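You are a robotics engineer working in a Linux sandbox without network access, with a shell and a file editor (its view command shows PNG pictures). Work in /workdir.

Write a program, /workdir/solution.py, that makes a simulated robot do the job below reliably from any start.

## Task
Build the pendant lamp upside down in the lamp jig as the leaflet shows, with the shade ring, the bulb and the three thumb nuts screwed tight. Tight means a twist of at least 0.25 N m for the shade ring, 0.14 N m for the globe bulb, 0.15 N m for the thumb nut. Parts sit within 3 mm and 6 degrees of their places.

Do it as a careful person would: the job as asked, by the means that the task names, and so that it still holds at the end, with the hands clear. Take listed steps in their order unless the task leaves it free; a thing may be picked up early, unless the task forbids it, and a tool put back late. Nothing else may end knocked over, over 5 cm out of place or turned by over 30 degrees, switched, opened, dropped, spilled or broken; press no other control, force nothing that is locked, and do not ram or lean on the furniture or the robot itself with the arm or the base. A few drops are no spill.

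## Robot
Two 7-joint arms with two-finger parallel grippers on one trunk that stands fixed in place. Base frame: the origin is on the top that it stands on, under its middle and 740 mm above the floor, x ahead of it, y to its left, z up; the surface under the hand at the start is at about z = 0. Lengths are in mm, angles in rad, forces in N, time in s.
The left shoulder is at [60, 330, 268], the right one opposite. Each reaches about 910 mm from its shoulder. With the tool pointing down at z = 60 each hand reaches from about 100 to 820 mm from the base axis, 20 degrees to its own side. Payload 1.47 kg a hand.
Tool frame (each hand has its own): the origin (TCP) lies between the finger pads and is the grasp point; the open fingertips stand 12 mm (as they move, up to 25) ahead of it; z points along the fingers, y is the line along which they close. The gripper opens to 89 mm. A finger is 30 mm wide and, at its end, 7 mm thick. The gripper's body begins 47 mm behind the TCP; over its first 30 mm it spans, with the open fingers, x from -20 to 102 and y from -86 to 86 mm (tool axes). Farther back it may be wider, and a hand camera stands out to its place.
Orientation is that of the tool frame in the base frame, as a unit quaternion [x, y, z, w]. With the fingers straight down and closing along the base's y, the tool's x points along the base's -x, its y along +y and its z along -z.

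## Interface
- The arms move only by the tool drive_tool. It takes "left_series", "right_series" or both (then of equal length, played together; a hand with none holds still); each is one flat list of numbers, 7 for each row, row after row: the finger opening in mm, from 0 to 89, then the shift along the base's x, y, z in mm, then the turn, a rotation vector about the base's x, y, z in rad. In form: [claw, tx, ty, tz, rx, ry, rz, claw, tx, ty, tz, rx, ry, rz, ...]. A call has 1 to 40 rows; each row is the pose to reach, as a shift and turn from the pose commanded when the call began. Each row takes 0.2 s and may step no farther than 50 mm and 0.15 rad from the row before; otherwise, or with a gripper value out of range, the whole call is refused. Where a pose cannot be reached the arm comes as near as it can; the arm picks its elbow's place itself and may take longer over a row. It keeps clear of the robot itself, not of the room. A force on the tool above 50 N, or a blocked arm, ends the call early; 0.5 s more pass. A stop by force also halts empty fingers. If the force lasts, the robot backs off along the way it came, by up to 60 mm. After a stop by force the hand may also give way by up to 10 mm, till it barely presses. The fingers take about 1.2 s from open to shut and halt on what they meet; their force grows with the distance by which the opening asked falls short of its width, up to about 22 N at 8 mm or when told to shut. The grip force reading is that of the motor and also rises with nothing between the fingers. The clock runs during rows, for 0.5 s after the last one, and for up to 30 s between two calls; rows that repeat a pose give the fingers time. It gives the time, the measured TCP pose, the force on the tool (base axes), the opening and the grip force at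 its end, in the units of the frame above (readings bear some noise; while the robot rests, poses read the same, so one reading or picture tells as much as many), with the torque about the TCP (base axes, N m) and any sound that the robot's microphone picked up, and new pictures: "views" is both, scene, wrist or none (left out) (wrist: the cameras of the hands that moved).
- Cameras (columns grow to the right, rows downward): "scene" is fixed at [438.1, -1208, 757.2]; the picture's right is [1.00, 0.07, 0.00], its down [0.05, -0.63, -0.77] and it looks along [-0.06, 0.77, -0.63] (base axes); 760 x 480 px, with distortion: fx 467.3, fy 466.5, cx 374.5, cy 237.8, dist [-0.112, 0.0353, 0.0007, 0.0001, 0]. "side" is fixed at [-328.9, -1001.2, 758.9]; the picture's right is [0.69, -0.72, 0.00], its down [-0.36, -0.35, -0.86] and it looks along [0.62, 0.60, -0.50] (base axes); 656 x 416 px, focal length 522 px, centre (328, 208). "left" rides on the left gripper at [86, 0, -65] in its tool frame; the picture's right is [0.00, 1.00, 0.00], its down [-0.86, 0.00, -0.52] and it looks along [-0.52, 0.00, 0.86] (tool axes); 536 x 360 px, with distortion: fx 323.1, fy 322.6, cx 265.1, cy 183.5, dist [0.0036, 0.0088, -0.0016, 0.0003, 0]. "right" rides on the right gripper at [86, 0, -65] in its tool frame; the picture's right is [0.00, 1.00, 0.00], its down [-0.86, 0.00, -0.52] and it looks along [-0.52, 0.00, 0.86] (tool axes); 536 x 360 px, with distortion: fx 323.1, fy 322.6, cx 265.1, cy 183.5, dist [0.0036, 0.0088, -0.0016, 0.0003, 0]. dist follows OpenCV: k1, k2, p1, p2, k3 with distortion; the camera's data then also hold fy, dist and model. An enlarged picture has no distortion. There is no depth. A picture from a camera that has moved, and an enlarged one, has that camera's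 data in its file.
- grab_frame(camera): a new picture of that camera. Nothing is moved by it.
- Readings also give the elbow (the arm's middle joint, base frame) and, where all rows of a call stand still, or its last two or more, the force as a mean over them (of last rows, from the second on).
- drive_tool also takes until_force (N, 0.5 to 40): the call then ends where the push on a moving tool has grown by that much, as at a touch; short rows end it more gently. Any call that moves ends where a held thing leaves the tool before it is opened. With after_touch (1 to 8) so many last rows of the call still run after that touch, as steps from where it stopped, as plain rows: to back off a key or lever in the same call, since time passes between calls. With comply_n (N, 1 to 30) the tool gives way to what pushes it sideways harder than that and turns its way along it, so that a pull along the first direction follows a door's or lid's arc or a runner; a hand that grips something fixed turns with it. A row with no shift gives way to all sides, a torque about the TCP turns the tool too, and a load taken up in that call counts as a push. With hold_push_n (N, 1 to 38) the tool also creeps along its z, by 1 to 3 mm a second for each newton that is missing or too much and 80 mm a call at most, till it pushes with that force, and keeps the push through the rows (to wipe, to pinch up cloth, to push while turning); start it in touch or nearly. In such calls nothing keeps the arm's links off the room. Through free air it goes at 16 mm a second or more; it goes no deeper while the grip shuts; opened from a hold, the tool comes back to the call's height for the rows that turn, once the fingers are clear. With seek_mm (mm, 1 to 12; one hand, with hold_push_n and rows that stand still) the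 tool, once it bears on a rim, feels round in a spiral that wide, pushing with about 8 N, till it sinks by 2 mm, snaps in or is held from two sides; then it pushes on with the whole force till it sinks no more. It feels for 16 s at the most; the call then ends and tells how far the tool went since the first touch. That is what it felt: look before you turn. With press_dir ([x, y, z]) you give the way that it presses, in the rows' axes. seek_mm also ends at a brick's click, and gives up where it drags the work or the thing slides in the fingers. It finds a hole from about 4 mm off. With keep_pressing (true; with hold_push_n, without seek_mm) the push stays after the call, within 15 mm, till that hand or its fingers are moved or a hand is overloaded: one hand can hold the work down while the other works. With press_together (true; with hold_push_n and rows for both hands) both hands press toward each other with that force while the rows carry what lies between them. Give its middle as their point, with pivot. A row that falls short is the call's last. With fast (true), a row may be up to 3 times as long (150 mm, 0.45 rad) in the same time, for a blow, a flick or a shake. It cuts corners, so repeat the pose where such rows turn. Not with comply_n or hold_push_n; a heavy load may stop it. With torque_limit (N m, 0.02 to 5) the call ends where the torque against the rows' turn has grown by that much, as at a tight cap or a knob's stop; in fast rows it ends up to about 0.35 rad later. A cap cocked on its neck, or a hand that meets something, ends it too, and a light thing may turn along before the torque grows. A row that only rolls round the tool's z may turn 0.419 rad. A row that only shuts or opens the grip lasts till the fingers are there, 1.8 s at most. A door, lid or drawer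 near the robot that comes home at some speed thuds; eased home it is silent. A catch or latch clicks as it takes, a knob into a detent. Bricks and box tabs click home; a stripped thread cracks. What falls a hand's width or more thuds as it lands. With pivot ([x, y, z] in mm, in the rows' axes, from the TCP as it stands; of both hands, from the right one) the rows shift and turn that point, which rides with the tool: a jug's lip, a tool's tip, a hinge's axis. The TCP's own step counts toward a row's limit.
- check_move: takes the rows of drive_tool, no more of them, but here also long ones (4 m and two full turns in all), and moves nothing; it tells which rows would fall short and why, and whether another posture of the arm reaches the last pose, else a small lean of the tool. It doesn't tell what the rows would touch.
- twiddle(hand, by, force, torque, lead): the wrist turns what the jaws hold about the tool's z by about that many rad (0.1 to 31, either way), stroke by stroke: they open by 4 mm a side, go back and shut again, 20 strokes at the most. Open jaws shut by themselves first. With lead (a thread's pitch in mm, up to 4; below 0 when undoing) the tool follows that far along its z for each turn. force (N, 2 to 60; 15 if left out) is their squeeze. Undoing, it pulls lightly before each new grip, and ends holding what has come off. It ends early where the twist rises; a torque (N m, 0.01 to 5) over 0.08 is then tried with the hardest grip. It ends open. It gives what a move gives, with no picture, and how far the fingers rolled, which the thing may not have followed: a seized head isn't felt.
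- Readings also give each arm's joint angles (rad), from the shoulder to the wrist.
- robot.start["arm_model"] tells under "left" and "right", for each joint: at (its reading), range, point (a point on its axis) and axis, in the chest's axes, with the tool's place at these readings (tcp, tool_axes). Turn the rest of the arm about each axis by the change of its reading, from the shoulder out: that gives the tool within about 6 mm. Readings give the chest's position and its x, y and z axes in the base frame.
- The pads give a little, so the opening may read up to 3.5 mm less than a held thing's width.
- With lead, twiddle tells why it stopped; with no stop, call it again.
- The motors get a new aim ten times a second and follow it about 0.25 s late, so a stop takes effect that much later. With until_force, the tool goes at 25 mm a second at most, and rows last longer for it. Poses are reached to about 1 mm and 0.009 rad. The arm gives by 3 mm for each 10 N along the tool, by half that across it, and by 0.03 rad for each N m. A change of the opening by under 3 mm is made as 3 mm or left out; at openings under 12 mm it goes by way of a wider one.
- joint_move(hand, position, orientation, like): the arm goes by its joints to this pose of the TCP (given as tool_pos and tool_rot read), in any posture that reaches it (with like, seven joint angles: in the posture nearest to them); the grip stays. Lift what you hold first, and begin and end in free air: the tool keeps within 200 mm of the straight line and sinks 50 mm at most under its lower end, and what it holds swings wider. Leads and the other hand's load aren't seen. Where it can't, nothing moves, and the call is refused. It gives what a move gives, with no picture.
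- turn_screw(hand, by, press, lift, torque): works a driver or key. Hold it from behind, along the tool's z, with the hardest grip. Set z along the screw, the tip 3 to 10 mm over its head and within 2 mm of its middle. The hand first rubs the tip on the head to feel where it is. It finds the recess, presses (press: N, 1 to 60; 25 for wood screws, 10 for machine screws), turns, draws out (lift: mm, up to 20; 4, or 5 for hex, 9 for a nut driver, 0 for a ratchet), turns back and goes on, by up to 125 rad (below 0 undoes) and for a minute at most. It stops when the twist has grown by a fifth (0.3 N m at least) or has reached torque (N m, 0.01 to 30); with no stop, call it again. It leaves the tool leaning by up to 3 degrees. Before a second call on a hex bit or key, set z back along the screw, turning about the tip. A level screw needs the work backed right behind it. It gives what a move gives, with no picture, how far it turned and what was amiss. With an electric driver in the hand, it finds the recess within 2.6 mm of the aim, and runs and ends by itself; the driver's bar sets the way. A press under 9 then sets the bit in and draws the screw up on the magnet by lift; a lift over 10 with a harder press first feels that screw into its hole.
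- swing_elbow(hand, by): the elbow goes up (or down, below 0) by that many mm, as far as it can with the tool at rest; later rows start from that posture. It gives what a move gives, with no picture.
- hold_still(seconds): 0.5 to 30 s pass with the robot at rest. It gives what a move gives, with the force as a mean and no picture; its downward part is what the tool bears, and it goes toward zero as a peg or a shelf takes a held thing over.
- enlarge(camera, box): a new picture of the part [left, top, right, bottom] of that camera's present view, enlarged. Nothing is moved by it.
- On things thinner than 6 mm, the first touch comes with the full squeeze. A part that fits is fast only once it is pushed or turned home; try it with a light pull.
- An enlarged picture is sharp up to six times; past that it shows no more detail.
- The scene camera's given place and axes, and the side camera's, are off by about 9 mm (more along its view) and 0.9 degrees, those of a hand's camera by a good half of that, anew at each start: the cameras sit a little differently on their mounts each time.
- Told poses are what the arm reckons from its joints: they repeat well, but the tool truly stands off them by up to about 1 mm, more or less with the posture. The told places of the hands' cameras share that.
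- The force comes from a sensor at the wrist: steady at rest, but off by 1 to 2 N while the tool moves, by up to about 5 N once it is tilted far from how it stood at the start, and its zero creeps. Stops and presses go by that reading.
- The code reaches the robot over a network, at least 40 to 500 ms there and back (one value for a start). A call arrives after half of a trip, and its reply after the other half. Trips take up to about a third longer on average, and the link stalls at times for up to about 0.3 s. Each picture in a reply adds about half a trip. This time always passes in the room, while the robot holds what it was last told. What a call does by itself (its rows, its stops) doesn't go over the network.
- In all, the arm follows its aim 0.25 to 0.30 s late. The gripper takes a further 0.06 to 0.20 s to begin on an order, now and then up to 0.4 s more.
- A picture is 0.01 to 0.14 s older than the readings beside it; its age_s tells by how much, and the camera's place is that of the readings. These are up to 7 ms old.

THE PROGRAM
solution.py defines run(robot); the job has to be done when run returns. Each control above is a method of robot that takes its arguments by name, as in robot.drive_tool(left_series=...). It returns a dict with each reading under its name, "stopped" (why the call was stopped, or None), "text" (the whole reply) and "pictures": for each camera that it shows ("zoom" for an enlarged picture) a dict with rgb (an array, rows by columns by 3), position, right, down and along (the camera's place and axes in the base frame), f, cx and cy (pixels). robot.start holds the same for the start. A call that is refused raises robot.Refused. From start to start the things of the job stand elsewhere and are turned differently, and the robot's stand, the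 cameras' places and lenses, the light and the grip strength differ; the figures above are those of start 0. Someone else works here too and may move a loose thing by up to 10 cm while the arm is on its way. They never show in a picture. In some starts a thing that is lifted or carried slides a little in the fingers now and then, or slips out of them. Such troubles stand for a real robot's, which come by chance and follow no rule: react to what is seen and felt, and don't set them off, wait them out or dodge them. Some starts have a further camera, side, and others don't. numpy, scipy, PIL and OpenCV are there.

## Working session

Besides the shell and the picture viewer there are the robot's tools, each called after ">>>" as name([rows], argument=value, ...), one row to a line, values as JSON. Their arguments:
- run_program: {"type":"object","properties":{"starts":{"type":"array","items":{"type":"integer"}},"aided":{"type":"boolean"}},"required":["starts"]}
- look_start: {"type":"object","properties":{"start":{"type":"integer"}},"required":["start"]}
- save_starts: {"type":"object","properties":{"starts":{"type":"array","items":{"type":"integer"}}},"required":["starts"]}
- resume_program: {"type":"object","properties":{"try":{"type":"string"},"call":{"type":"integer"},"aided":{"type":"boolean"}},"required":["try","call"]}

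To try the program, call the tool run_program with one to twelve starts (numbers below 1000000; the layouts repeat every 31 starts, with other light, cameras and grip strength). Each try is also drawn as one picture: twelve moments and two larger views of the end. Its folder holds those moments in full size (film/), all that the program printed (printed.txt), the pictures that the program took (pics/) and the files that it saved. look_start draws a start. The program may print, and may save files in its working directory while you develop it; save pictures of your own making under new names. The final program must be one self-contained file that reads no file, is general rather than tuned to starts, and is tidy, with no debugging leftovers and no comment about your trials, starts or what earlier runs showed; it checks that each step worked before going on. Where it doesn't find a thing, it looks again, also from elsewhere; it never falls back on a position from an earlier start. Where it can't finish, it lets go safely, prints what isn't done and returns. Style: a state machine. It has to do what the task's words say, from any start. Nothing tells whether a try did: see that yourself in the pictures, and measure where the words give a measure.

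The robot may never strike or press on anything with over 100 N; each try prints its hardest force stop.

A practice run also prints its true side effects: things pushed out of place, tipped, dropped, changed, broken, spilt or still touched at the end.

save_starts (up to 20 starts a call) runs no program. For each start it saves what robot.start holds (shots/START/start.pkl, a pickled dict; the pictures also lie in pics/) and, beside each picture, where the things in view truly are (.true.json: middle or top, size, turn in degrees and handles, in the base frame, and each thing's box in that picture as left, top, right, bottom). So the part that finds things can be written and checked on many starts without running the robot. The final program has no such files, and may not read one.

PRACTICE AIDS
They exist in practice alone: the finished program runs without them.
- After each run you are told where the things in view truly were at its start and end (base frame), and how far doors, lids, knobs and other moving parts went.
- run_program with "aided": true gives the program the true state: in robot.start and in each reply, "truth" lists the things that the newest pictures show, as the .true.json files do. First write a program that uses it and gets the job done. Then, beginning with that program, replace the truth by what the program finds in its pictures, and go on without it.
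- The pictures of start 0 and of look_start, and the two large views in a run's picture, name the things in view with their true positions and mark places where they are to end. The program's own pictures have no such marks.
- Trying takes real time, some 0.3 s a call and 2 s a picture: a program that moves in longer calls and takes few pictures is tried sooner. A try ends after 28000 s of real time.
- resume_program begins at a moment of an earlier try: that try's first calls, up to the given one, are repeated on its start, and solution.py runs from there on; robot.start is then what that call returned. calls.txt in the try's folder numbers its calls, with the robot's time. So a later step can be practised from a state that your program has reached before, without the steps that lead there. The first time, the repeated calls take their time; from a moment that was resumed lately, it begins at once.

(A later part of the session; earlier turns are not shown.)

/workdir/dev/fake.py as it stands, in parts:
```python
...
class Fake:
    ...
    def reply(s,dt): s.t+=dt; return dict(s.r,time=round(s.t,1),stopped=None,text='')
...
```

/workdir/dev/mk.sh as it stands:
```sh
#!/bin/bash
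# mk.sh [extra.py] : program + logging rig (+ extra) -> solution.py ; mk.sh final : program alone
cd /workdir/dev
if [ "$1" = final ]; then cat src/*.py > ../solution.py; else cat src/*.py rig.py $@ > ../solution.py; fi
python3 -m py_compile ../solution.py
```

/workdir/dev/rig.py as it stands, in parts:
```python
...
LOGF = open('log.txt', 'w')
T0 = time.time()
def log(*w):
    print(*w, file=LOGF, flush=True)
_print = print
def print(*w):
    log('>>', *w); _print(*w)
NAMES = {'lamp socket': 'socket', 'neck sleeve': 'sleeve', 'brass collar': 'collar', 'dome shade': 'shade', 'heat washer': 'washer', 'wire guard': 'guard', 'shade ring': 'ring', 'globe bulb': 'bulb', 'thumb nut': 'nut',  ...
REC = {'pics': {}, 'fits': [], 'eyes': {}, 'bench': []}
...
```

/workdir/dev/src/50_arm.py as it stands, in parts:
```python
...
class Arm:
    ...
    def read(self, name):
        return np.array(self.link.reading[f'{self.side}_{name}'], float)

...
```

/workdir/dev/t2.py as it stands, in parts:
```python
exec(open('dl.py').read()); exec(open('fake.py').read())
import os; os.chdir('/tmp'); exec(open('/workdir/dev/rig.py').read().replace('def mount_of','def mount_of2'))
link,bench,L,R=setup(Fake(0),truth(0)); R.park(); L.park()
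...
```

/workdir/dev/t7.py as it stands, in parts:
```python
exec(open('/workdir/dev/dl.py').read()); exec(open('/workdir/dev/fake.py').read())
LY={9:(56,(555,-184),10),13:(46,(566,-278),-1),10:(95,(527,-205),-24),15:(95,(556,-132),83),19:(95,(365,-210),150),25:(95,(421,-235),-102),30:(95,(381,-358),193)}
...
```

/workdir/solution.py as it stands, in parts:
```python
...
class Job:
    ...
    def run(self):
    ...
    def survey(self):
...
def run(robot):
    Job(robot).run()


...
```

```bash
cd /workdir; cat dev/src/60_plans.py dev/src/70_scout.py; ps aux | grep dry | head
```

```text
# ---------------------------------------------------------------------------
# The parts: how each is held and where it goes
# ---------------------------------------------------------------------------

class Thread(NamedTuple):
    lead: float
    torque: float
    squeeze: float


class Part(NamedTuple):
    """Heights are those of the underside, in the frame of the thing that the part goes onto."""
    onto: str
    width: float            # across the grip
    pads: tuple             # heights on its own axis at which the pads may lie
    past: float             # how far the fingertips reach past there
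    slants: tuple           # degrees between the tool and its axis, for putting it on
    entry: float            # where it first meets the lamp
    stop: float             # how far down it goes without turning
    seat: float             # where it ends
    thread: Thread = None
    ways: int = 0           # in how many directions it fits, if not in all
    play: tuple = ((1, 0.5, 2), (0.01, 0.03, 0))        # how it may sit off in the grip: shifts and turns


PARTS = {
    'socket': Part('jig', 38, (72, 84, 58), 12, (42, 34, 52), JIG_TOP, 15, 15, ways=2, play=((1.5, 0.5, 2), (0.01, 0.04, 0.06))),
    'sleeve': Part('socket', 54, (22,), 10, (0,), SOCKET_TOP, 36, 36),
    'collar': Part('socket', 58, (7,), 5, (0,), SOCKET_TOP, 68, 68),
    'shade': Part('socket', 17, (), 0, (), SOCKET_TOP, 80, 80, play=((2, 2, 2), (0.04, 0.04, 0.03))),
    'washer': Part('socket', 56, (2,), 2, (0,), SOCKET_TOP, 83, 83),
    'ring': Part('socket', 56, (8,), 5, (0,), SOCKET_TOP, 95, 87, Thread(3.0, 0.38, 20)),
    'bulb': Part('socket', 46, (GLOBE,), 11, (21, 27), SOCKET_TOP, 94, 80, Thread(3.0, 0.21, 15),
                 play=((1.5, 0.5, 1.5), (0.04, 0.06, 0))),
    'guard': Part('shade', 24, (62,), 6, (0,), STUD_TOP, SHADE_RIM, SHADE_RIM, ways=3, play=((1.5, 1.5, 1), (0.03, 0.03, 0.03))),
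    'nut': Part('shade', 22, (9,), 6, (0,), STUD_TOP, 90.5, 83, Thread(1.25, 0.22, 15)),
}
ORDER = [*PARTS, 'nut', 'nut']
LIFT = 55.0
LEANS = ((0, 0, 0), (1.5, 0, -7), (2, 15, 8), (2.5, 15, -4), (3.5, 30, 8))      # cost, slant, mm aside


class Grasp(NamedTuple):
    cost: float
    tool: Pose
    opening: float


def axial_grasp(part, azimuth, slant=0.0, camera_side=1, height=None, aside=0.0):
    """The tool in a part's frame: closing across its axis, the hand leaning out toward the azimuth.
    The axis passes that far aside of the pads' middle; on a low part, their corners stay off the table."""
    out = heading(azimuth)
    z, lower = -out * np.sin(slant) - Z * np.cos(slant), out * np.cos(slant) - Z * np.sin(slant)
    past = (part.past - (15.5 - aside) * np.sin(slant)) / np.cos(slant) if part.pads[0] < 30 else part.past
    place = (height or part.pads[0]) * Z + (past - tip_reach(part.width)) * z - aside * lower
    return Pose(place, np.column_stack([camera_side * lower, np.cross(z, camera_side * lower), z]))


def rim_grasp(azimuth, camera_side):
    """The shade's rim between the fingers, with one fingertip bearing under the bowl."""
    out, slant = heading(azimuth), np.radians(42.5)
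    z, x = -out * np.sin(slant) - Z * np.cos(slant), camera_side * np.cross(Z, out)
    return Pose(STUD_CIRCLE * out + (SHADE_RIM - 1.5) * Z + 13 * z, np.column_stack([x, np.cross(z, x), z]))


def grasps(thing, mounting):
    """The ways to take a thing as it lies: those from which it can be put on, or all that will carry it."""
    part, pose = PARTS[thing.kind], thing.pose
    if thing.kind == 'shade':
        return [Grasp(2 * abs(off), pose * rim_grasp(a + np.pi / 3 + off, side), 44)
                for a in around(3) for off in (0, 0.25, -0.25, 0.5, -0.5) for side in (1, -1)]
    slants, tools = list(np.radians(part.slants)), []
    if pose.tilt > 0.4:
        upward = np.arctan2(pose.R[2, 1], pose.R[2, 0])
        slants = slants if mounting else [pose.tilt, pose.tilt - 0.35, pose.tilt + 0.35, *slants]
        for (k, slant), (j, height), off, side in product(enumerate(slants), enumerate(part.pads), (0, 0.3, -0.3), (1, -1)):
            if side > 0 or not mounting:
                tools.append((0.6 * (k + j) + 4 * abs(off), axial_grasp(part, upward + off, slant, side, height)))
    elif mounting and slants[0]:
        tools = [(0.6 * k, axial_grasp(part, azimuth, slant)) for (k, slant), azimuth in product(enumerate(slants), YAWS)]
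    else:
        square = thing.kind in ('washer', 'guard') or mounting and part.thread
        for (cost, degrees, aside), azimuth, side in product(LEANS[:1] if square else LEANS, YAWS, (1, -1)):
            if cost or side > 0:
                tools.append((cost, axial_grasp(part, azimuth, np.radians(degrees), side, aside=aside)))
    return [Grasp(cost + more, pose * tool, part.width + extra) for cost, tool in tools for extra, more in ((18, 0), (8, 2))]


class Errand(NamedTuple):
    """One arm takes one thing to the lamp or, if a spot is given, there."""
    arm: Arm
    thing: Thing
    opening: float
    approach: Approach
    spot: Pose = None


class Planner:
    """Chooses what to fetch next, with which arm and how."""

    def __init__(self, bench, arms):
        self.bench, self.arms = bench, arms
        self.mounted, self.moves = [], Counter()

    @property
    def loose(self):
        """The parts that are still to go on, in the leaflet's order."""
        return [thing for kind in PARTS for thing in self.bench.all(kind) if thing not in self.mounted]

    def stud(self, nut):
        """The stud of a nut that is on, or else the next free one."""
        nuts = [thing for thing in self.mounted if thing.kind == 'nut'] + [nut]
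        return STUDS[nuts.index(nut)]

    def place(self, thing, height, yaw=0.0):
        """The thing's pose on the lamp with its underside at this height."""
        aside = self.stud(thing) if thing.kind == 'nut' else 0
        return self.bench.one(PARTS[thing.kind].onto).pose * upright(aside + height * Z, yaw)

    def lamp_with(self, count):
        """The poses that the next so many parts will have on the lamp."""
        poses = {}
        for thing in self.loose[:count]:
            with imagining(poses):
                poses[thing] = self.place(thing, PARTS[thing.kind].seat)
        return poses

    def puttings(self, arm, thing, grasp, poses, up):
        """Approaches that bring the thing, held by this grasp, to one of the poses."""
        width = PARTS[thing.kind].width
        goals = [(0, (pose * grasp.inverse()).shifted(3 * Z)) for pose in poses]
        return arm.approaches(goals, up=up - 3, openings=(width, width + 12), ignore=[thing])

    def mountings(self, arm, thing, grasp):
        part = PARTS[thing.kind]
        poses = [self.place(thing, part.stop, yaw) for yaw in around(part.ways or len(YAWS))]
        return self.puttings(arm, thing, grasp, poses, part.entry - part.stop + LIFT)

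    def takings(self, arm, thing, choices):
        """Yields (approach, opening) for those of the grasps that the arm can make, best first."""
        width = PARTS[thing.kind].width
        for opening in sorted({grasp.opening for grasp in choices}, reverse=True):
            goals = [(grasp.cost, grasp.tool) for grasp in choices if grasp.opening == opening]
            for approach in arm.approaches(goals, back=HOVER, openings=(width, opening), ignore=[thing]):
                yield approach, opening

    def effort(self, thing):
        """How awkward it is to pick the thing up at all."""
        takings = [next(self.takings(arm, thing, grasps(thing, False)), None) for arm in self.arms]
        return min([taking[0].cost for taking in takings if taking], default=np.inf)

    def to_mount(self, thing, arms=None):
        """The best errand that takes the thing straight to the lamp, or None."""
        errands = []
        for arm in arms or self.arms:
            for approach, opening in islice(self.takings(arm, thing, grasps(thing, True)), 30 if thing.kind == 'socket' else 8):
                mounting = next(self.mountings(arm, thing, approach.goal.inverse() * thing.pose), None)
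                if mounting:
                    errands.append((approach.cost + mounting.cost + 0.5 * arm.parked, Errand(arm, thing, opening, approach)))
                    if mounting.cost < 1.5:
                        break
        return min(errands, key=lambda pair: pair[0])[1] if errands else None

    def free_spots(self, thing):
        """Bare places on the top that the finished lamp leaves open, the nearest roomy ones first."""
        across = [other.middle[1] for other in self.bench.things]
        spots = np.array([(x, y, 8) for x in np.arange(180, 560, 20) for y in np.arange(min(across), max(across), 20)])
        room = np.min([self.bench.distance(spots + z * Z, [thing]) for z in (0, 70)], 0) - thing.shape.extent
        from_lamp = np.linalg.norm((spots - self.bench.one('jig').pose.p)[:, :2], axis=1)
        way = np.linalg.norm(spots - thing.middle, axis=1)
        good = (room > 25) & (from_lamp > 215) & self.bench.open_top(spots)
        good &= np.min([column_distance(spots, shoulder) for shoulder in self.bench.shoulders], 0) > 140
        chosen = []
        for k in np.argsort(way + 6 * np.maximum(0, 55 - room)):
            if good[k] and all(flat_distance(spots[k], other) > 55 for other in chosen):
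                chosen.append(spots[k] * (X + Y))
        return chosen[:24]

    def restings(self, thing, spot):
        """Poses in which the thing may be laid on the spot; lying things point away from the robot first."""
        if thing.pose.tilt < 0.4:
            return [upright(spot, thing.pose.yaw)]
        upward = np.arctan2(thing.pose.R[2, 1], thing.pose.R[2, 0])
        lying = resting(thing.kind, LYING[thing.kind]) * upright((0, 0, 0), np.pi - upward)
        return [upright(spot, np.pi + yaw) * lying for yaw in (0, 0.8, -0.8, 1.6, -1.6)]

    def to_set_aside(self, thing, arms=None):
        """An errand that takes the thing to where it can be mounted from when its turn comes, or None."""
        if self.moves[thing] >= 4:
            return None
        takings = [(arm, *taking) for arm in arms or self.arms for taking in islice(self.takings(arm, thing, grasps(thing, False)), 1)]
        takings.sort(key=lambda taking: taking[1].cost + 0.5 * taking[0].parked)
        lamp = self.lamp_with(min(self.loose.index(thing), len(self.loose) - len(self.bench.all('nut'))))
        for spot in self.free_spots(thing) if takings else ():
            for pose, (arm, approach, opening) in product(self.restings(thing, spot), takings):
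                if next(self.layings(arm, thing, approach.goal.inverse() * thing.pose, pose), None):
                    with imagining({**lamp, thing: pose}):
                        errand = self.to_mount(thing)
                    if errand and errand.approach.cost < 3:
                        return Errand(arm, thing, opening, approach, pose)
        return None

    def layings(self, arm, thing, grasp, pose):
        poses = [pose] if pose.tilt > 0.4 else [pose * upright((0, 0, 0), yaw) for yaw in YAWS]
        return self.puttings(arm, thing, grasp, poses, LIFT)

    def to_free(self, thing):
        """An errand that sets the thing aside or, failing that, a neighbour that hems it in."""
        neighbours = [other for other in self.loose if flat_distance(other.middle, thing.middle) < 130]
        neighbours.sort(key=lambda other: flat_distance(other.middle, thing.middle))
        return next(filter(None, (self.to_set_aside(other) for other in neighbours)), None)

    def next_errand(self):
        """First clears away what the next part would cover, then fetches that part."""
        thing, *later = self.loose
        for other in later if thing.kind in ('socket', 'sleeve', 'collar', 'shade', 'guard') else ():
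            if flat_distance(other.middle, self.bench.one('jig').middle) < 300:
                with imagining(self.lamp_with(1)):
                    afterwards = self.effort(other)
                covered = afterwards > 4 and afterwards >= self.effort(other) + 1
                errand = covered and (self.to_free if afterwards == np.inf else self.to_set_aside)(other)
                if errand:
                    return errand
        return self.to_mount(thing) or self.to_free(thing)


# ---------------------------------------------------------------------------
# Keeping track of things
# ---------------------------------------------------------------------------

class Scout:
    """Keeps the bench up to date from pictures."""

    def __init__(self, bench, planner):
        self.bench, self.planner = bench, planner

    @property
    def missing(self):
        present = Counter(thing.kind for thing in self.bench.things)
        return list((Counter([*LOOKS, 'nut', 'nut']) - present).elements())

    def discover(self, pictures, low=(60, -800), high=(740, 850)):
        """Adds to the bench those of the missing things that show between these corners."""
        view = PlanView(pictures, low, high)
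        for kind in self.missing:
            allowed, jig = self.bench.open_top(view.points), self.bench.one('jig')
            if jig:
                allowed &= (np.abs(view.points[..., 1] - jig.pose.p[1]) < 620) & (view.points[..., 0] < jig.pose.p[0] + 280)
            thing = find(kind, view, allowed, self.bench.things)
            if thing:
                self.bench.add(thing)
                if kind == 'socket':
                    turn_tab(thing, best_views(thing, pictures, self.bench.besides(thing), 8))

    def sight(self, thing, pictures, reach):
        """Finds a loose thing again within that far of where it was; it keeps its turn about its axis if it can."""
        half, old = reach + thing.shape.extent + 20, thing.pose
        view = PlanView(pictures, thing.middle - half, thing.middle + half)
        near = np.linalg.norm((view.points - thing.middle)[..., :2], axis=-1) < reach
        found = find(thing.kind, view, near & self.bench.open_top(view.points), self.bench.besides(thing))
        if found:
            kept, period = swing(old.axis, found.pose.axis) @ old.R, LOOKS[thing.kind].period
            spin = wrap(Pose(R=kept.T @ found.pose.R).yaw, period) if period else 0
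            thing.pose = Pose(found.pose.p, kept @ turn(Z * spin))
        return bool(found)

    def review(self, pictures, place):
        """Finds anew the loose things round the place, and forgets those that ought to show but do not."""
        for thing in self.planner.loose:
            in_view = max(p.sees(thing.pose(thing.shape.hull) + Z, self.bench.besides(thing)).mean() for p in pictures)
            if flat_distance(thing.middle, place) < 260 and in_view > 0.7 and not self.sight(thing, pictures, 40):
                self.bench.things.remove(thing)

    def refine(self, thing, pictures, frame, shifts, turns, others):
        """Fits the thing's pose, trying a wider doubt as well; False if it does not show."""
        pose, quality, _ = fit(thing, pictures, Freedom(frame, shifts, turns), others)
        wide = Thing(thing.kind, fit(thing, pictures, Freedom(frame, 4 * np.array(shifts), 4 * np.array(turns)), others)[0])
        far_pose, far_quality, _ = fit(wide, pictures, Freedom(frame, shifts, turns), others)
        if far_quality > quality + 0.05:
            pose, quality = far_pose, far_quality
        if quality > GOOD_FIT:
            thing.pose = pose
        return quality > GOOD_FIT

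    def sight_load(self, arm, picture):
        """Measures how the load sits in the grip."""
        thing, tool = arm.load, picture.tool
        thing.pose = tool * arm.grasp
        axis = thing.pose.axis
        across = unit(np.cross(tool.R[:, 1], axis))
        frame = Pose(tool(Z * (tip_reach(arm.gap) - 8)), np.column_stack([across, np.cross(axis, across), axis]))
        if not self.refine(thing, [picture], frame, *PARTS[thing.kind].play, self.bench.besides(thing)):
            raise Trouble(f'the {thing.kind} does not show in the grip')
        arm.grasp = tool.inverse() * thing.pose

    def sight_seat(self, thing, pictures):
        """Measures where that stands which the thing goes onto; the rest of the lamp moves with it."""
        base = self.bench.one(PARTS[thing.kind].onto)
        entry = self.planner.place(thing, PARTS[thing.kind].entry)
        if thing.kind == 'nut':
            seen, others = Thing('stud', self.planner.place(thing, 0)), [thing]
        else:
            seen, others = Thing(base.kind, base.pose), self.bench.besides(base)
        turns = {'jig': (0, 0, 0.02), 'shade': (0.012, 0.012, 0.02)}.get(seen.kind, (0, 0, 0))
        before = seen.pose
        if not self.refine(seen, pictures, entry, (2, 2, 1), turns, others):
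            return False
        motion = seen.pose * before.inverse()
        for other in [base] if base.kind == 'jig' else self.planner.mounted:
            other.pose = motion * other.pose if other is base else other.pose.shifted(motion(entry.p) - entry.p)
        return True

    def sight_placed(self, thing, pictures):
        """Measures a thing that has been let go on the lamp; False if it does not show there."""
        part, shade = PARTS[thing.kind], self.bench.one('shade')
        if thing.kind in ('shade', 'bulb'):
            turn_studs(shade, pictures[-1])
        lean = 0.06 if thing.kind == 'bulb' else 0.015
        self.sight_seat(thing, pictures)
        return self.refine(thing, pictures, thing.pose, (1, 1, 2.5), (lean, lean, 0.02 * (thing.shape.extent > 100)),
                           self.bench.besides(thing))
agent     5571  0.0  0.1   5260  4244 ?        S    15:25   0:00 bash dev/dryall.sh
agent     5574  0.0  0.0   5260  2040 ?        S    15:25   0:00 bash dev/dryall.sh
agent     5739  0.0  0.0   4320  2680 ?        S    15:28   0:00 grep dry
```

```bash
cd /workdir; python3 - <<'E'
s=open('dev/rig.py').read()
s=s.replace("""def log(*w):
    print(*w, file=LOGF, flush=True)
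_print = print
""","""_print = print
def log(*w):
    _print(*w, file=LOGF, flush=True)
""")
open('dev/rig.py','w').write(s)
E
dev/mk.sh; cat dev/dry.py dev/fake.py dev/dryall.sh; cat dev/src/25_mount.py dev/src/30_finding.py
```

```text
# kinematic dry run of the whole state machine with perception stubbed out
exec(open('/workdir/dev/t7.py').read())
class Sim(Fake):
    def drive_tool(s,**kw):
        r=Fake.drive_tool(s,**kw); j=s.job
        for h in('left','right'):
            if j.errand and j.errand.arm.side==h:
                w=PARTS[j.errand.thing.kind].width
                if s.r[h+'_finger_gap']<w-4 and j.errand.arm.opening<w-4: s.r[h+'_finger_gap']=r[h+'_finger_gap']=w-1
        return r
    def twiddle(s,hand,**kw):
        t=s.job.errand.thing; d=s.job.height(t)-PARTS[t.kind].seat
        Fake.drive_tool(s,**{hand+'_series':[PARTS[t.kind].width+8,0,0,-d,0,0,0]})
        return dict(s.reply(30),stopped='rose to the torque asked for')
Arm.look=lambda self:None
Scout.sight=lambda *a:True; Scout.sight_load=lambda *a:None; Scout.sight_seat=lambda *a:True
def sp(self,t,p):
    P=PARTS[t.kind]; rel=self.planner.place(t,0).inverse()*t.pose
    if rel.p[2]<P.seat: t.pose=self.planner.place(t,P.seat,rel.yaw)
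    return True
Scout.sight_placed=sp; Scout.review=lambda *a:None
def turn_tab(*a): pass
Eye.calibrate=lambda *a:None
def survey(self):
    for arm,y in((self.right,-560),(self.left,330),(self.right,-250)): arm.look_around((360,y,330))
    self.right.park(); self.left.look_around((360,60,330))
    for t in world(S): self.bench.add(t)
    return State.PLAN
Job.survey=survey; Scout.discover=lambda *a:None
if os.environ.get('V'):
    def wrapst(n):
        f=getattr(Job,n)
        def g(self):
            e=self.errand; print('  ',n,e and (e.arm.side,e.thing.kind,e.spot and e.spot.p,e.arm.pose.p.round(),e.arm.joints)); return f(self)
        setattr(Job,n,g)
    for n in('approach','align','set_aside','check','recover','screw'): wrapst(n)
_route=Arm.route; seen=set(); VIA=[0]
def route(self,goal,q):
    r=_route(self,goal,q); key=(self.side,*self.pose.p.round(-1))
    if r and len(r[1])>1: VIA[0]+=1
    if r is None and key not in seen:
        seen.add(key); d=self.ascent(goal,q); a=[self.ascent(self.pose,self.joints,b) for b in(0,45,90)]
        print(f'NOROUTE {self.side} {self.load and self.load.kind} {self.pose.p.round()}->{goal.p.round()} q0 {self.joints} q1 {q} tops',[round(x[-1][0].p[2]) if x else None for x in a+[d]],np.array(self.clearances(np.array([a[0][-1][1],d[-1][1]]))).round().tolist())
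    return r
Arm.route=route
for S in [int(a) for a in sys.argv[1:]]:
    t0=time.time(); r=Sim(S); j=r.job=Job(r); print('START',S); j.run(); print(S,'errands',j.errands,'sim',round(r.t),'cpu',round(time.time()-t0),'via',VIA,'barred',[len(a.barred) for a in j.arms],flush=True)
# kinematic stand-in for the robot (planning checks only)
class FakeRefused(Exception): pass
class Fake:
    Refused=FakeRefused
    def __init__(s,start):
        s.start=pickle.load(open(f'/workdir/shots/{start}/start.pkl','rb')); s.r=dict(s.start)
        chest=Pose(s.r['chest position'],np.array(s.r['chest axes']).T)
        s.ch={h:Chain(s.r['arm_model'][h],chest) for h in('left','right')}; s.q={h:np.array(s.r[h+'_joint angles']) for h in s.ch}; s.t=0; s.watch=None
        for h in s.ch: s.put(h,s.q[h])
    def put(s,h,q):
        s.q[h]=q; p,R,_,_=s.ch[h].forward(q)
        s.r[h+'_tool_pos']=p[0].round(1).tolist(); s.r[h+'_tool_rot']=Rotation.from_matrix(R[0]).as_quat().tolist(); s.r[h+'_joint angles']=q.tolist()
    def reply(s,dt): s.t+=dt; return dict(s.r,time=round(s.t,1),stopped=None,text='')
    def joint_move(s,hand,position,orientation,like):
        q,ok=s.ch[hand].solve(np.array([like]),np.array(position),Rotation.from_quat(orientation).as_matrix(),list(range(7)))
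        if not ok[0]: raise FakeRefused('ik')
        dt=np.abs(q[0]-s.q[hand]).max()/0.8+0.7; s.put(hand,q[0]); return s.reply(dt)
    def drive_tool(s,left_series=None,right_series=None,**kw):
        for h,ser in(('left',left_series),('right',right_series)):
            if ser is None: continue
            p,R,_,_=s.ch[h].forward(s.q[h]); rows=np.reshape(ser,(-1,7))
            for row in rows:
                q,ok=s.ch[h].solve(s.q[h][None],p[0]+row[1:4],turn(row[4:])@R[0],list(range(7)))
                if not ok[0]: print('FAKE: falls short',h,p[0]+row[1:4])
                s.put(h,q[0]); s.r[h+'_finger_gap']=min(row[0],88.8)
        return s.reply(0.2*len(rows)+0.5)
    def twiddle(s,**kw): return s.reply(5)
cd /workdir; (python3 dev/dry.py $(seq 0 2 30) > /tmp/a.txt 2>&1 & python3 dev/dry.py $(seq 1 2 30) > /tmp/b.txt 2>&1; wait)
cat /tmp/a.txt /tmp/b.txt | grep -v "^START\|lamp is built" | sed 's/  */ /g' | cut -c1-240 | uniq -c | head -90


# ---------------------------------------------------------------------------
# Where a hand's camera truly sits, from the outline of its own fingers
# ---------------------------------------------------------------------------

FINGER_LINES = [((15.5, 2.8, 10.37), (15.5, 6.3, 10.37), 5, Z), ((15.5, 7.31, 8.37), (15.5, 7.31, -2.63), 14, Y),
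                ((7.68, 14.14, -9), (7.68, 14.14, -26), 28, Y), ((12, -0.06, 10.97), (-11, -0.06, 10.97), 20, Z),
                ((-14.54, -0.06, 6), (-14.54, -0.06, -18), 28, -X)]


def camera_mount(pictures):
    """The camera's pose in the tool frame, from several pictures taken with the fingers wide open."""
    lens, rows = pictures[0], []
    for side, (start, end, count, outward) in product((1, -1), FINGER_LINES):
        line = np.linspace(start, end, count) + Y * lens.opening / 2
        rows += [np.array([point, unit(line[-1] - line[0]), outward]) * (1, side, 1) for point in line]
    points, tangents, outwards = np.transpose(rows, (1, 0, 2))
    grey = cv2.GaussianBlur(np.mean([p.rgb.mean(2) for p in pictures], 0).astype(np.float32), (0, 0), 0.7)

    def mount(x):
        return Pose(NOMINAL_MOUNT.p + 5 * x[:3], turn(0.008 * x[3:6]) @ NOMINAL_MOUNT.R)

    def pixels(x, places=points):
        return lens.project(places, mount(x))

    def normals(x):
        across = unit(pixels(x, points + 0.1 * tangents) - pixels(x))[:, ::-1] * (1, -1)
        return across * np.sign((across * (pixels(x, points + 0.1 * outwards) - pixels(x))).sum(1, keepdims=True))

    def slopes(x, reach):
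        offsets = np.arange(-reach, reach + 0.01, 0.25)
        lines = pixels(x)[:, None] + offsets[:, None] * normals(x)[:, None]
        return offsets, np.gradient(sample(grey, lines), axis=1) * lens.contains(lines, 3)

    x = np.zeros(7)
    offsets, slope = slopes(x, 45)
    moves = np.column_stack([((pixels(way) - pixels(x)) * normals(x)).sum(1) for way in np.eye(7)])
    tries = np.random.default_rng(0).standard_normal((20000, 7))
    index = np.clip((tries @ moves.T - offsets[0]) * 4, 0, len(offsets) - 1).astype(int)
    x = tries[ndimage.gaussian_filter1d(np.tanh(slope), 6, axis=1)[np.arange(len(points)), index].sum(1).argmax()]
    for reach in (6, 4, 3, 3):
        offsets, slope = slopes(x, reach)
        weights = np.maximum(slope - 0.6 * slope.max(1, keepdims=True), 0) + 1e-9
        across, clear = normals(x), (slope.max(1) > 0.8) & lens.contains(pixels(x), 5)
        found = pixels(x) + across * (weights @ offsets / weights.sum(1))[:, None]
        x = least_squares(lambda x: np.append((((pixels(x) - found) * across).sum(1) + 0.3 * x[6])[clear] / 0.2, x),
                          x, loss='soft_l1').x
    return mount(x)


class Eye:
    """What is known of a hand's camera."""

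    def __init__(self):
        self.mount, self.table = NOMINAL_MOUNT, None

    def calibrate(self, pictures):
        self.mount = camera_mount(pictures)
        self.table = np.median(np.vstack([p.tones[p.unhidden > 0][::11] for p in pictures]), 0)


# ---------------------------------------------------------------------------
# Finding things: patches of colour in a plan view, then a fit of the edges
# ---------------------------------------------------------------------------

GOOD_FIT = 0.3


def resting(kind, degrees=0, height=0):
    """The pose of a thing that rests on a level surface, leaning toward x by this much."""
    pose = Pose(R=turn(Y * np.radians(degrees)))
    hull = pose(SHAPES[kind].hull)
    return pose.shifted((height - hull[:, 2].min()) * Z - pose(SHAPES[kind].middle) * (degrees > 0) * (X + Y))


class Looks:
    """Patches are (colour, point on the thing, radius); rests are the poses in which the thing may be met."""

    def __init__(self, patches, rests, period=0.0, first_yaw=0.0):
        self.patches, self.rests, self.period, self.first_yaw = patches, rests, period, first_yaw


def tube_looks(kind, colour, *more_rests):
    height = SHAPES[kind].hull[:, 2].max()
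    return Looks([(colour, (0, 0, height), 60)], [resting(kind), *more_rests])


LYING = {'socket': 95, 'bulb': 79}
LOOKS = {
    'leaflet': Looks([('white', (0, y, 6), 60) for y in (-200, -70, 70, 200)], [Pose()], 1.2, -0.6),
    'shade': Looks([('black', (0, 0, 79.5), 140)] + [('gold', stud + 88 * Z, 12) for stud in STUDS], [Pose()], 2 * np.pi / 3),
    'guard': Looks([('gold', (0, 0, KNOB_TOP), 25)] + [('gold', eye + 3 * Z, 25) for eye in STUDS], [Pose()], 2 * np.pi / 3),
    'block': Looks([('wood', (0, 0, 38), 100)], [Pose()], np.pi),
    'jig': Looks([('wood', (0, 0, JIG_TOP), 80)], [Pose()], np.pi),
    'bulb': Looks([('white', (0, 0, GLOBE), 32), ('white', (0, 0, 25), 22)], [resting('bulb', LYING['bulb'])]),
    'sleeve': tube_looks('sleeve', 'black'),
    'collar': tube_looks('collar', 'gold'),
    'ring': tube_looks('ring', 'white'),
    'socket': Looks([('white', (0, 0, 92), 27), ('white', (0, 0, 58), 27), ('black', (0, 0, 33), 32), ('black', (0, 0, 14), 22)],
                    [Pose(), *(resting('socket', degrees) for degrees in (LYING['socket'], 60, 47))]),
    'washer': tube_looks('washer', 'red', resting('washer', 0, 15)),
    'rest': Looks([('wood', (0, 0, 3), 70), ('wood', (0, 0, 15), 70)], [Pose()], np.pi),
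    'nut': tube_looks('nut', 'gold'),
}


class PlanView:
    """Several pictures laid over each other on level planes."""
    CELL = 2.0

    def __init__(self, pictures, low, high):
        self.pictures, self.low, self.layers = pictures, np.array([*low[:2], 0.0]), {}
        xs, ys = (np.arange(low[k], high[k], self.CELL) for k in (0, 1))
        self.points = np.stack(np.broadcast_arrays(xs[None], ys[:, None], 0.0), -1)
        self.weights = [(np.linalg.norm(self.points - p.camera.p, axis=-1) / 400).astype(np.float32) ** -4
                        * ((self.points - p.camera.p) @ p.camera.axis > 30) for p in pictures]

    def layer(self, colour, level):
        if (colour, level) not in self.layers:
            total, weight = 0, 0.002
            for picture, trust in zip(self.pictures, self.weights):
                plane = np.column_stack([X * self.CELL, Y * self.CELL, self.low + level * Z - picture.camera.p])
                both = np.dstack([picture.colours[colour] * picture.unhidden, picture.unhidden]).astype(np.float32)
                both = cv2.warpPerspective(both, picture.matrix @ picture.camera.R.T @ plane, trust.shape[::-1],
                                           flags=cv2.INTER_LINEAR | cv2.WARP_INVERSE_MAP)
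                total, weight = total + both[..., 0] * trust, weight + both[..., 1] * trust
            self.layers[colour, level] = np.float32((total + 0.001 * (colour == 'wood')) / weight)
        return self.layers[colour, level]

    def match(self, thing, patches):
        """For each place: by how much the colours inside the thing's outline exceed those just outside it."""
        reach = max(np.linalg.norm(thing.pose(point)[:2]) + radius for _, point, radius in patches)
        steps = np.arange(-int(reach / self.CELL), int(reach / self.CELL) + 1) * self.CELL
        grid, kernels = np.stack(np.broadcast_arrays(steps[None], steps[:, None], 0.0), -1), {}
        for colour, point, radius in patches:
            centre = thing.pose(point)
            near = np.linalg.norm(grid - centre * (X + Y), axis=-1) < radius
            distance = np.min([thing.distance(grid[near] + (centre[2] + up) * Z, True) for up in (-1, 8, 16, 22)], 0)
            inside, outside = (distance < 0.3) & (distance > -14), (distance > 2) & (distance < 9)
            kernel = kernels.setdefault((colour, round(centre[2])), np.zeros(near.shape, np.float32))
            kernel[near] += (inside / max(inside.sum(), 1) - outside / max(outside.sum(), 1)) / len(patches)
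        return sum(cv2.filter2D(self.layer(*key), -1, kernel) for key, kernel in kernels.items())

    def candidates(self, kind, allowed):
        """(score, pose) of the best matches, for each way in which the thing may rest."""
        looks, found = LOOKS[kind], []
        for rest in looks.rests:
            period = 2 * np.pi if rest.tilt > 0.1 else looks.period
            reach = np.linalg.norm(rest(SHAPES[kind].hull)[:, :2], axis=1).max()
            yaws = looks.first_yaw + around(int(1 + period * reach / 8)) * period / (2 * np.pi)
            scores = np.array([self.match(Thing(kind, upright((0, 0, 0), yaw) * rest), looks.patches) for yaw in yaws])
            best = scores.max(0) * allowed
            peaks = np.argwhere((best == ndimage.maximum_filter(best, 9)) & (best > 0.12))
            found += [(best[i, j], upright(self.points[i, j], yaws[scores[:, i, j].argmax()]) * rest) for i, j in peaks]
        return sorted(found, key=lambda pair: -pair[0])


def resting_freedom(thing, shift=4.0):
    """How a thing on the table may stand otherwise than was thought."""
    if thing.pose.tilt > 0.3 and thing.kind != 'shade':
        frame = upright(thing.middle, np.arctan2(thing.pose.axis[1], thing.pose.axis[0]))
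        return Freedom(frame, (shift, shift, 1.5), (0, 0.07 if thing.kind == 'socket' else 0.02, 0.1))
    return Freedom(thing.pose, (shift, shift, 0.5), (0, 0, 6 / thing.shape.extent * bool(LOOKS[thing.kind].period)))


def best_views(thing, pictures, others, count=3):
    hull = thing.pose(thing.shape.hull[::max(1, len(thing.shape.hull) // 24)])
    hull[:, 2] = np.maximum(hull[:, 2], 2)
    worth = [p.sees(hull, others).mean() / np.linalg.norm(p.camera.p - thing.middle) for p in pictures]
    return [pictures[k] for k in np.argsort(worth)[::-1][:count] if worth[k] > 0]


def turn_tab(socket, pictures):
    """Turns the socket about its axis to where its tab covers the most black and the least else."""
    body, tab = socket.shape.solids
    poses, scores = [socket.pose * upright((0, 0, 0), yaw) for yaw in around(45) / 2], np.zeros(45)
    for picture in pictures:
        gain = (picture.colours['black'] - 0.5) * picture.unhidden * (1 - picture.outline(socket.pose(body.hull)))
        scores += [(gain * picture.outline(pose(tab.hull))).sum() for pose in poses]
    socket.pose = poses[ndimage.gaussian_filter1d(scores, 1, mode='wrap').argmax()]


def turn_studs(shade, picture):
    """Turns the shade about its axis to where its studs cover the most gold, if any shows."""
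    poses = [shade.pose * upright((0, 0, 0), yaw) for yaw in np.linspace(-np.pi / 3, np.pi / 3, 150, endpoint=False)]
    uv = picture.project([pose(np.vstack([STUDS + z * Z for z in (84, 88, 92)])) for pose in poses])
    gold = ndimage.gaussian_filter1d((sample(picture.colours['gold'], uv) * picture.contains(uv)).sum(1), 1, mode='wrap')
    if gold.max() > 1.5:
        shade.pose = poses[gold.argmax()]


def find(kind, view, allowed, others):
    """The thing of this kind that shows best in the view, apart from the others; None if none shows."""
    rivals = [other for other in others if {kind, other.kind} != {'washer', 'rest'}]
    best, best_worth, fits = None, 0.6, 0
    for score, pose in view.candidates(kind, allowed):
        thing = Thing(kind, pose)
        core = np.array([thing.middle, thing.middle * (X + Y) + 2 * Z])
        if score + 0.55 < best_worth or fits == 10:
            break
        if any(other.distance(core).min() < 7 for other in rivals):
            continue
        fits += 1
        pictures = best_views(thing, view.pictures, others)
        if pictures:
            thing.pose, quality, _ = fit(thing, pictures, resting_freedom(thing), others)
            if quality > GOOD_FIT and score + quality > best_worth:
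                best, best_worth = thing, score + quality
    return best
```

```bash
cd /workdir; cat > dev/smoke.py <<'E'
import os,pickle,sys
os.makedirs('/tmp/smoke',exist_ok=True); os.chdir('/tmp/smoke')
exec(open('/workdir/solution.py').read()); exec(open('/workdir/dev/fake.py').read())
SV=pickle.load(open('/workdir/runs/027_start0/survey.pkl','rb'))
class S(Fake):
    k=0
    def grab_frame(s,camera):
        c=[x for x in SV if x[0]==camera]; s.c=getattr(s,'c',{}); i=s.c.get(camera,0); s.c[camera]=i+1
        if i>len(c)+2: raise SystemExit('enough')
        side,d,p,g=c[i%len(c)]
        s.r[camera+'_tool_pos']=list(p)
        return dict(s.reply(0.3),pictures={camera:d},truth=[])
run(S(0))
E
timeout 500 python3 dev/smoke.py 2>&1 | tail -20; tail -30 /tmp/smoke/log.txt | cut -c1-220; cat /tmp/a.txt /tmp/b.txt | grep -v "^START\|lamp is built" | cut -c1-200
```

```text
GRIP: the fingers have missed the socket
enough
  #26 34.6 joint r p[360.0,-250.0,330.0] F[0.0,0.0,0.0] M[0.0,0.0,0.0] g88.8 
  #28 37.2 joint r p[276.3,-666.6,370.0] F[0.0,0.0,0.0] M[0.0,0.0,0.0] g88.8 
  #29 38.8 joint l p[360.0,60.0,330.0] F[0.0,0.0,0.0] M[0.0,0.0,0.0] g88.8 
  #30 39.5 joint l p[360.0,60.0,330.0] F[0.0,0.0,0.0] M[0.0,0.0,0.0] g88.8 
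  #32 42.5 joint l p[360.0,60.0,330.0] F[0.0,0.0,0.0] M[0.0,0.0,0.0] g88.8 
  #34 45.5 joint l p[360.0,60.0,330.0] F[0.0,0.0,0.0] M[0.0,0.0,0.0] g88.8 
  #36 48.4 joint l p[360.0,60.0,330.0] F[0.0,0.0,0.0] M[0.0,0.0,0.0] g88.8 
   tab socket [ 387.2 -406.7    0.3] tilt 0.0 
   have [('leaflet', 709, -188), ('shade', 530, 262), ('guard', 589, -638), ('block', 485, -310), ('jig', 405, -129), ('bulb', 309, -189), ('sleeve', 493, -91), ('collar', 132, -181), ('ring', 241, 95), ('socket', 387, -
PLAN t=48.7 real=34 
APPROACH t=48.7 real=48 right socket spot=None
  #38 50.4 joint l p[459.4,350.0,370.0] F[0.0,0.0,0.0] M[0.0,0.0,0.0] g88.8 
  #39 51.3 drive r p[276.3,-666.6,370.0] F[0.0,0.0,0.0] M[0.0,0.0,0.0] g56.0 
  #40 54.7 joint r p[428.8,-451.3,140.0] F[0.0,0.0,0.0] M[0.0,0.0,0.0] g56.0 
   sight@41 40 [(0.2, 343), (0.57, 350)] moved [-0.9 -1.3  1.8] socket [ 386.3 -408.     2.1] tilt 0.0  
   tab socket [ 386.3 -408.     2.1] tilt 0.0 
GRIP t=55.0 real=50 
  #42 56.7 drive r p[492.2,-338.8,-55.8] F[0.0,0.0,0.0] M[0.0,0.0,0.0] g56.0 
  #43 65.2 driveF r p[391.3,-413.4,82.3] F[0.0,0.0,0.0] M[0.0,0.0,0.0] g56.0 
  #44 66.1 drive r p[391.3,-413.4,82.3] F[0.0,0.0,0.0] M[0.0,0.0,0.0] g29.0 
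>> GRIP: the fingers have missed the socket
RECOVER t=66.1 real=50 
  #45 67.0 drive r p[391.3,-413.4,82.3] F[0.0,0.0,0.0] M[0.0,0.0,0.0] g56.0 
  #46 68.5 drive r p[427.8,-452.6,141.8] F[0.0,0.0,0.0] M[0.0,0.0,0.0] g56.0 
SEARCH t=68.5 real=50 
  #47 69.4 drive r p[427.8,-452.6,141.8] F[0.0,0.0,0.0] M[0.0,0.0,0.0] g88.8 
  #48 71.2 joint r p[385.9,-407.7,330.0] F[0.0,0.0,0.0] M[0.0,0.0,0.0] g88.8 
  #49 74.5 joint r p[385.9,-407.7,330.0] F[0.0,0.0,0.0] M[0.0,0.0,0.0] g88.8 
  #51 77.4 joint r p[385.9,-407.7,330.0] F[0.0,0.0,0.0] M[0.0,0.0,0.0] g88.8 
  #53 80.4 joint r p[385.9,-407.7,330.0] F[0.0,0.0,0.0] M[0.0,0.0,0.0] g88.8 
0 errands 16 sim 841 cpu 58 via [0] barred [0, 0]
2 errands 17 sim 831 cpu 39 via [0] barred [0, 0]
4 errands 17 sim 893 cpu 62 via [6] barred [0, 0]
NOROUTE left None [ 289. -306.  110.]->[ 235. -251.   72.] q0 [ 1.07  0.87  0.27  1.12 -0.22  1.18 -2.61] q1 [ 1.12  0.5   0.28  2.1  -2.17  0.69  2.5 ] tops [260, 260, 260, 102] [[84.0, 57.0], [45.0,
6 errands 18 sim 860 cpu 64 via [8] barred [1, 0]
1 errands 17 sim 857 cpu 43 via [1] barred [0, 0]
3 errands 17 sim 860 cpu 55 via [1] barred [0, 0]
5 errands 17 sim 843 cpu 54 via [1] barred [0, 0]
7 errands 18 sim 877 cpu 53 via [2] barred [0, 0]
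```

```bash
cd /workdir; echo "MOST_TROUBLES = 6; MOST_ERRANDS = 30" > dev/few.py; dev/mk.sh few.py
```

```text
(no output)
```

>>> run_program(starts=[0,2,9,10,17], aided=true)

```text
start 0: the program ran to its end; ended at 961 s after 632 calls; force stops 0; side effects: none; picture: runs/029_start0/film.png
truly, at the start (base frame, mm): lamp socket middle [387.0, -407.0, 51.0], turned -43.0 degrees; neck sleeve middle [492.0, -92.0, 16.0], turned -145.0 degrees; brass collar middle [132.0, -182.0, 6.0], turned -63.0 degrees; dome shade middle [530.0, 261.0, 47.0], turned -130.0 degrees; heat washer middle [384.0, -11.0, 17.0], turned -72.0 degrees; wire guard middle [572.0, -631.0, 34.0], turned 39.0 degrees; shade ring middle [241.0, 95.0, 7.0], turned -123.0 degrees; globe bulb middle [311.0, -187.0, 20.0], turned 36.0 degrees; thumb nut middle [345.0, -131.0, 8.0], turned 23.0 degrees; thumb nut middle [319.0, -385.0, 8.0], turned 21.0 degrees; thumb nut middle [483.0, -176.0, 8.0], turned 51.0 degrees; socket block middle [485.0, -310.0, 19.0], turned -90.0 degrees; washer rest middle [384.0, -11.0, 8.0], turned -72.0 degrees; lamp leaflet middle [663.0, -188.0, 133.0], turned -87.0 degrees
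truly, at the end (base frame, mm): lamp socket middle [406.0, -129.0, 66.0], turned 90.0 degrees; neck sleeve middle [407.0, -129.0, 67.0], turned -142.0 degrees; brass collar middle [405.0, -129.0, 89.0], turned -40.0 degrees; dome shade middle [406.0, -128.0, 142.0], turned 150.0 degrees; heat washer middle [415.0, -62.0, 119.0], turned 100.0 degrees; wire guard middle [572.0, -631.0, 34.0], turned 39.0 degrees; shade ring middle [423.0, -77.0, 121.0], turned -175.0 degrees; globe bulb middle [181.0, -165.0, 20.0], turned -90.0 degrees; thumb nut middle [201.0, -36.0, 8.0], turned 53.0 degrees; thumb nut middle [319.0, -385.0, 8.0], turned 21.0 degrees; thumb nut middle [460.0, 83.0, 8.0], turned 83.0 degrees
INSERT: the socket does not go on
INSERT: the socket does not go on
INSERT: the socket does not go on
Looking for the socket.
INSERT: the socket does not go on
The socket stands too high.
INSERT: the washer does not go on
Looking for the ring.
Not done: ring, bulb, guard, nut, nut, nut.

start 2: the program ran to its end; ended at 424 s after 253 calls; force stops 0; side effects: none; picture: runs/029_start2/film.png
truly, at the start (base frame, mm): lamp socket middle [512.0, -194.0, 51.0], turned -126.0 degrees; neck sleeve middle [314.0, -227.0, 16.0], turned -125.0 degrees; brass collar middle [163.0, 20.0, 6.0], turned 68.0 degrees; dome shade middle [540.0, 258.0, 47.0], turned -170.0 degrees; heat washer middle [386.0, -6.0, 17.0], turned -76.0 degrees; wire guard middle [512.0, -582.0, 34.0], turned 10.0 degrees; shade ring middle [515.0, -29.0, 7.0], turned 130.0 degrees; globe bulb middle [387.0, -403.0, 20.0], turned -112.0 degrees; thumb nut middle [253.0, 97.0, 8.0], turned -40.0 degrees; thumb nut middle [246.0, -411.0, 8.0], turned -171.0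 degrees; thumb nut middle [259.0, -66.0, 8.0], turned -53.0 degrees; socket block middle [485.0, -310.0, 19.0], turned -90.0 degrees; lamp leaflet middle [674.0, -150.0, 133.0], turned -90.0 degrees; washer rest middle [386.0, -6.0, 8.0], turned -76.0 degrees
truly, at the end (base frame, mm): lamp socket middle [405.0, -130.0, 66.0], turned -90.0 degrees; neck sleeve middle [406.0, -129.0, 67.0], turned -109.0 degrees; brass collar middle [405.0, -129.0, 89.0], turned 76.0 degrees; dome shade middle [405.0, -129.0, 142.0], turned 132.0 degrees; heat washer middle [425.0, -89.0, 108.0], turned 167.0 degrees; wire guard middle [512.0, -582.0, 34.0], turned 10.0 degrees; shade ring middle [480.0, 79.0, 7.0], turned 59.0 degrees; globe bulb middle [387.0, -403.0, 20.0], turned -112.0 degrees; thumb nut middle [253.0, 97.0, 8.0], turned -40.0 degrees; thumb nut middle [246.0, -411.0, 8.0], turned -171.0 degrees; thumb nut middle [259.0, -66.0, 8.0], turned -53.0 degrees
INSERT: the washer does not go on
ALIGN: the left hand finds no way
ALIGN: the left hand finds no way
SET_ASIDE: the left hand finds no way
SET_ASIDE: the left hand finds no way
SET_ASIDE: the left hand finds no way
Not done: washer, ring, bulb, guard, nut, nut, nut.

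start 9: the program ran to its end; ended at 526 s after 389 calls; force stops 0; side effects: none; picture: runs/029_start9/film.png
truly, at the start (base frame, mm): lamp socket middle [555.0, -184.0, 31.0], turned 100.0 degrees; neck sleeve middle [483.0, -71.0, 16.0], turned 90.0 degrees; brass collar middle [158.0, 38.0, 6.0], turned 61.0 degrees; dome shade middle [475.0, 240.0, 47.0], turned -171.0 degrees; heat washer middle [380.0, 40.0, 17.0], turned -102.0 degrees; wire guard middle [383.0, -489.0, 34.0], turned 82.0 degrees; shade ring middle [331.0, -90.0, 7.0], turned 11.0 degrees; globe bulb middle [266.0, -363.0, 20.0], turned -82.0 degrees; thumb nut middle [368.0, -267.0, 8.0], turned 44.0 degrees; thumb nut middle [229.0, -53.0, 8.0], turned 144.0 degrees; thumb nut middle [245.0, -108.0, 8.0], turned 63.0 degrees; washer rest middle [380.0, 40.0, 8.0], turned -102.0 degrees; lamp leaflet middle [679.0, -127.0, 133.0], turned -89.0 degrees; socket block middle [475.0, -263.0, 19.0], turned -85.0 degrees
truly, at the end (base frame, mm): lamp socket middle [191.0, 203.0, 24.0], turned -123.0 degrees; neck sleeve middle [483.0, -71.0, 16.0], turned 90.0 degrees; brass collar middle [158.0, 38.0, 6.0], turned 61.0 degrees; dome shade middle [481.0, 240.0, 47.0], turned -169.0 degrees; heat washer middle [380.0, 40.0, 17.0], turned -102.0 degrees; wire guard middle [383.0, -489.0, 34.0], turned 82.0 degrees; shade ring middle [331.0, -90.0, 7.0], turned 11.0 degrees; globe bulb middle [266.0, -363.0, 20.0], turned -82.0 degrees; thumb nut middle [368.0, -267.0, 8.0], turned 44.0 degrees; thumb nut middle [229.0, -53.0, 8.0], turned 144.0 degrees; thumb nut middle [245.0, -108.0, 8.0], turned 63.0 degrees
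INSERT: the socket does not go on
INSERT: the socket does not go on
INSERT: the socket does not go on
Looking for the socket.
INSERT: the socket does not go on
INSERT: the socket does not go on
INSERT: the socket does not go on
Not done: socket, sleeve, collar, shade, washer, ring, bulb, guard, nut, nut, nut.

start 10: the program ran to its end; ended at 650 s after 345 calls; force stops 0; side effects: none; picture: runs/029_start10/film.png
truly, at the start (base frame, mm): lamp socket middle [527.0, -205.0, 23.0], turned -114.0 degrees; neck sleeve middle [439.0, 38.0, 16.0], turned -3.0 degrees; brass collar middle [304.0, -277.0, 6.0], turned -16.0 degrees; dome shade middle [480.0, 237.0, 47.0], turned 79.0 degrees; heat washer middle [261.0, -98.0, 17.0], turned -113.0 degrees; wire guard middle [515.0, -561.0, 34.0], turned -5.0 degrees; shade ring middle [280.0, 9.0, 7.0], turned 51.0 degrees; globe bulb middle [361.0, -397.0, 20.0], turned -23.0 degrees; thumb nut middle [243.0, -475.0, 8.0], turned -30.0 degrees; thumb nut middle [529.0, -136.0, 8.0], turned 168.0 degrees; thumb nut middle [175.0, -384.0, 8.0], turned -30.0 degrees; lamp leaflet middle [672.0, -168.0, 133.0], turned -89.0 degrees; socket block middle [485.0, -312.0, 19.0], turned -91.0 degrees; washer rest middle [261.0, -98.0, 8.0], turned -113.0 degrees
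truly, at the end (base frame, mm): lamp socket middle [260.0, 157.0, 51.0], turned -79.0 degrees; neck sleeve middle [439.0, 38.0, 16.0], turned -3.0 degrees; brass collar middle [304.0, -277.0, 6.0], turned -16.0 degrees; dome shade middle [480.0, 237.0, 47.0], turned 79.0 degrees; heat washer middle [261.0, -98.0, 17.0], turned -113.0 degrees; wire guard middle [515.0, -561.0, 34.0], turned -5.0 degrees; shade ring middle [280.0, 9.0, 7.0], turned 51.0 degrees; globe bulb middle [361.0, -397.0, 20.0], turned -23.0 degrees; thumb nut middle [243.0, -475.0, 8.0], turned -30.0 degrees; thumb nut middle [529.0, -136.0, 8.0], turned 168.0 degrees; thumb nut middle [175.0, -384.0, 8.0], turned -30.0 degrees
GRIP: the fingers do not get to the socket
The socket stands too high.
INSERT: the socket does not go on
INSERT: the socket does not go on
INSERT: the socket does not go on
INSERT: the socket does not go on
ALIGN: the right hand finds no way
Not done: socket, sleeve, collar, shade, washer, ring, bulb, guard, nut, nut, nut.

start 17: the program ran to its end; ended at 411 s after 269 calls; force stops 0; side effects: none; picture: runs/029_start17/film.png
truly, at the start (base frame, mm): lamp socket middle [256.0, -99.0, 51.0], turned 152.0 degrees; neck sleeve middle [390.0, -246.0, 16.0], turned -166.0 degrees; brass collar middle [506.0, -77.0, 6.0], turned -47.0 degrees; dome shade middle [524.0, 282.0, 47.0], turned 130.0 degrees; heat washer middle [318.0, 9.0, 17.0], turned -60.0 degrees; wire guard middle [609.0, -553.0, 34.0], turned -113.0 degrees; shade ring middle [267.0, 155.0, 7.0], turned -25.0 degrees; globe bulb middle [287.0, -297.0, 20.0], turned 70.0 degrees; thumb nut middle [191.0, -102.0, 8.0], turned 118.0 degrees; thumb nut middle [331.0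, -143.0, 8.0], turned -122.0 degrees; thumb nut middle [471.0, -184.0, 8.0], turned 132.0 degrees; socket block middle [485.0, -310.0, 19.0], turned -90.0 degrees; washer rest middle [318.0, 9.0, 8.0], turned -60.0 degrees; lamp leaflet middle [674.0, -158.0, 133.0], turned -89.0 degrees
truly, at the end (base frame, mm): lamp socket middle [274.0, -388.0, 24.0], turned 52.0 degrees; neck sleeve middle [390.0, -246.0, 16.0], turned -166.0 degrees; brass collar middle [506.0, -77.0, 6.0], turned -47.0 degrees; dome shade middle [524.0, 282.0, 47.0], turned 130.0 degrees; heat washer middle [318.0, 9.0, 17.0], turned -60.0 degrees; wire guard middle [609.0, -553.0, 34.0], turned -113.0 degrees; shade ring middle [267.0, 155.0, 7.0], turned -25.0 degrees; globe bulb middle [287.0, -297.0, 20.0], turned 70.0 degrees; thumb nut middle [191.0, -102.0, 8.0], turned 118.0 degrees; thumb nut middle [331.0, -143.0, 8.0], turned -122.0 degrees; thumb nut middle [471.0, -184.0, 8.0], turned 132.0 degrees
INSERT: the socket does not go on
INSERT: the socket does not go on
INSERT: the socket does not go on
Looking for the socket.
INSERT: the socket does not go on
ALIGN: the right hand finds no way
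ALIGN: the right hand finds no way
Looking for the socket.
Not done: socket, sleeve, collar, shade, washer, ring, bulb, guard, nut, nut, nut.
```

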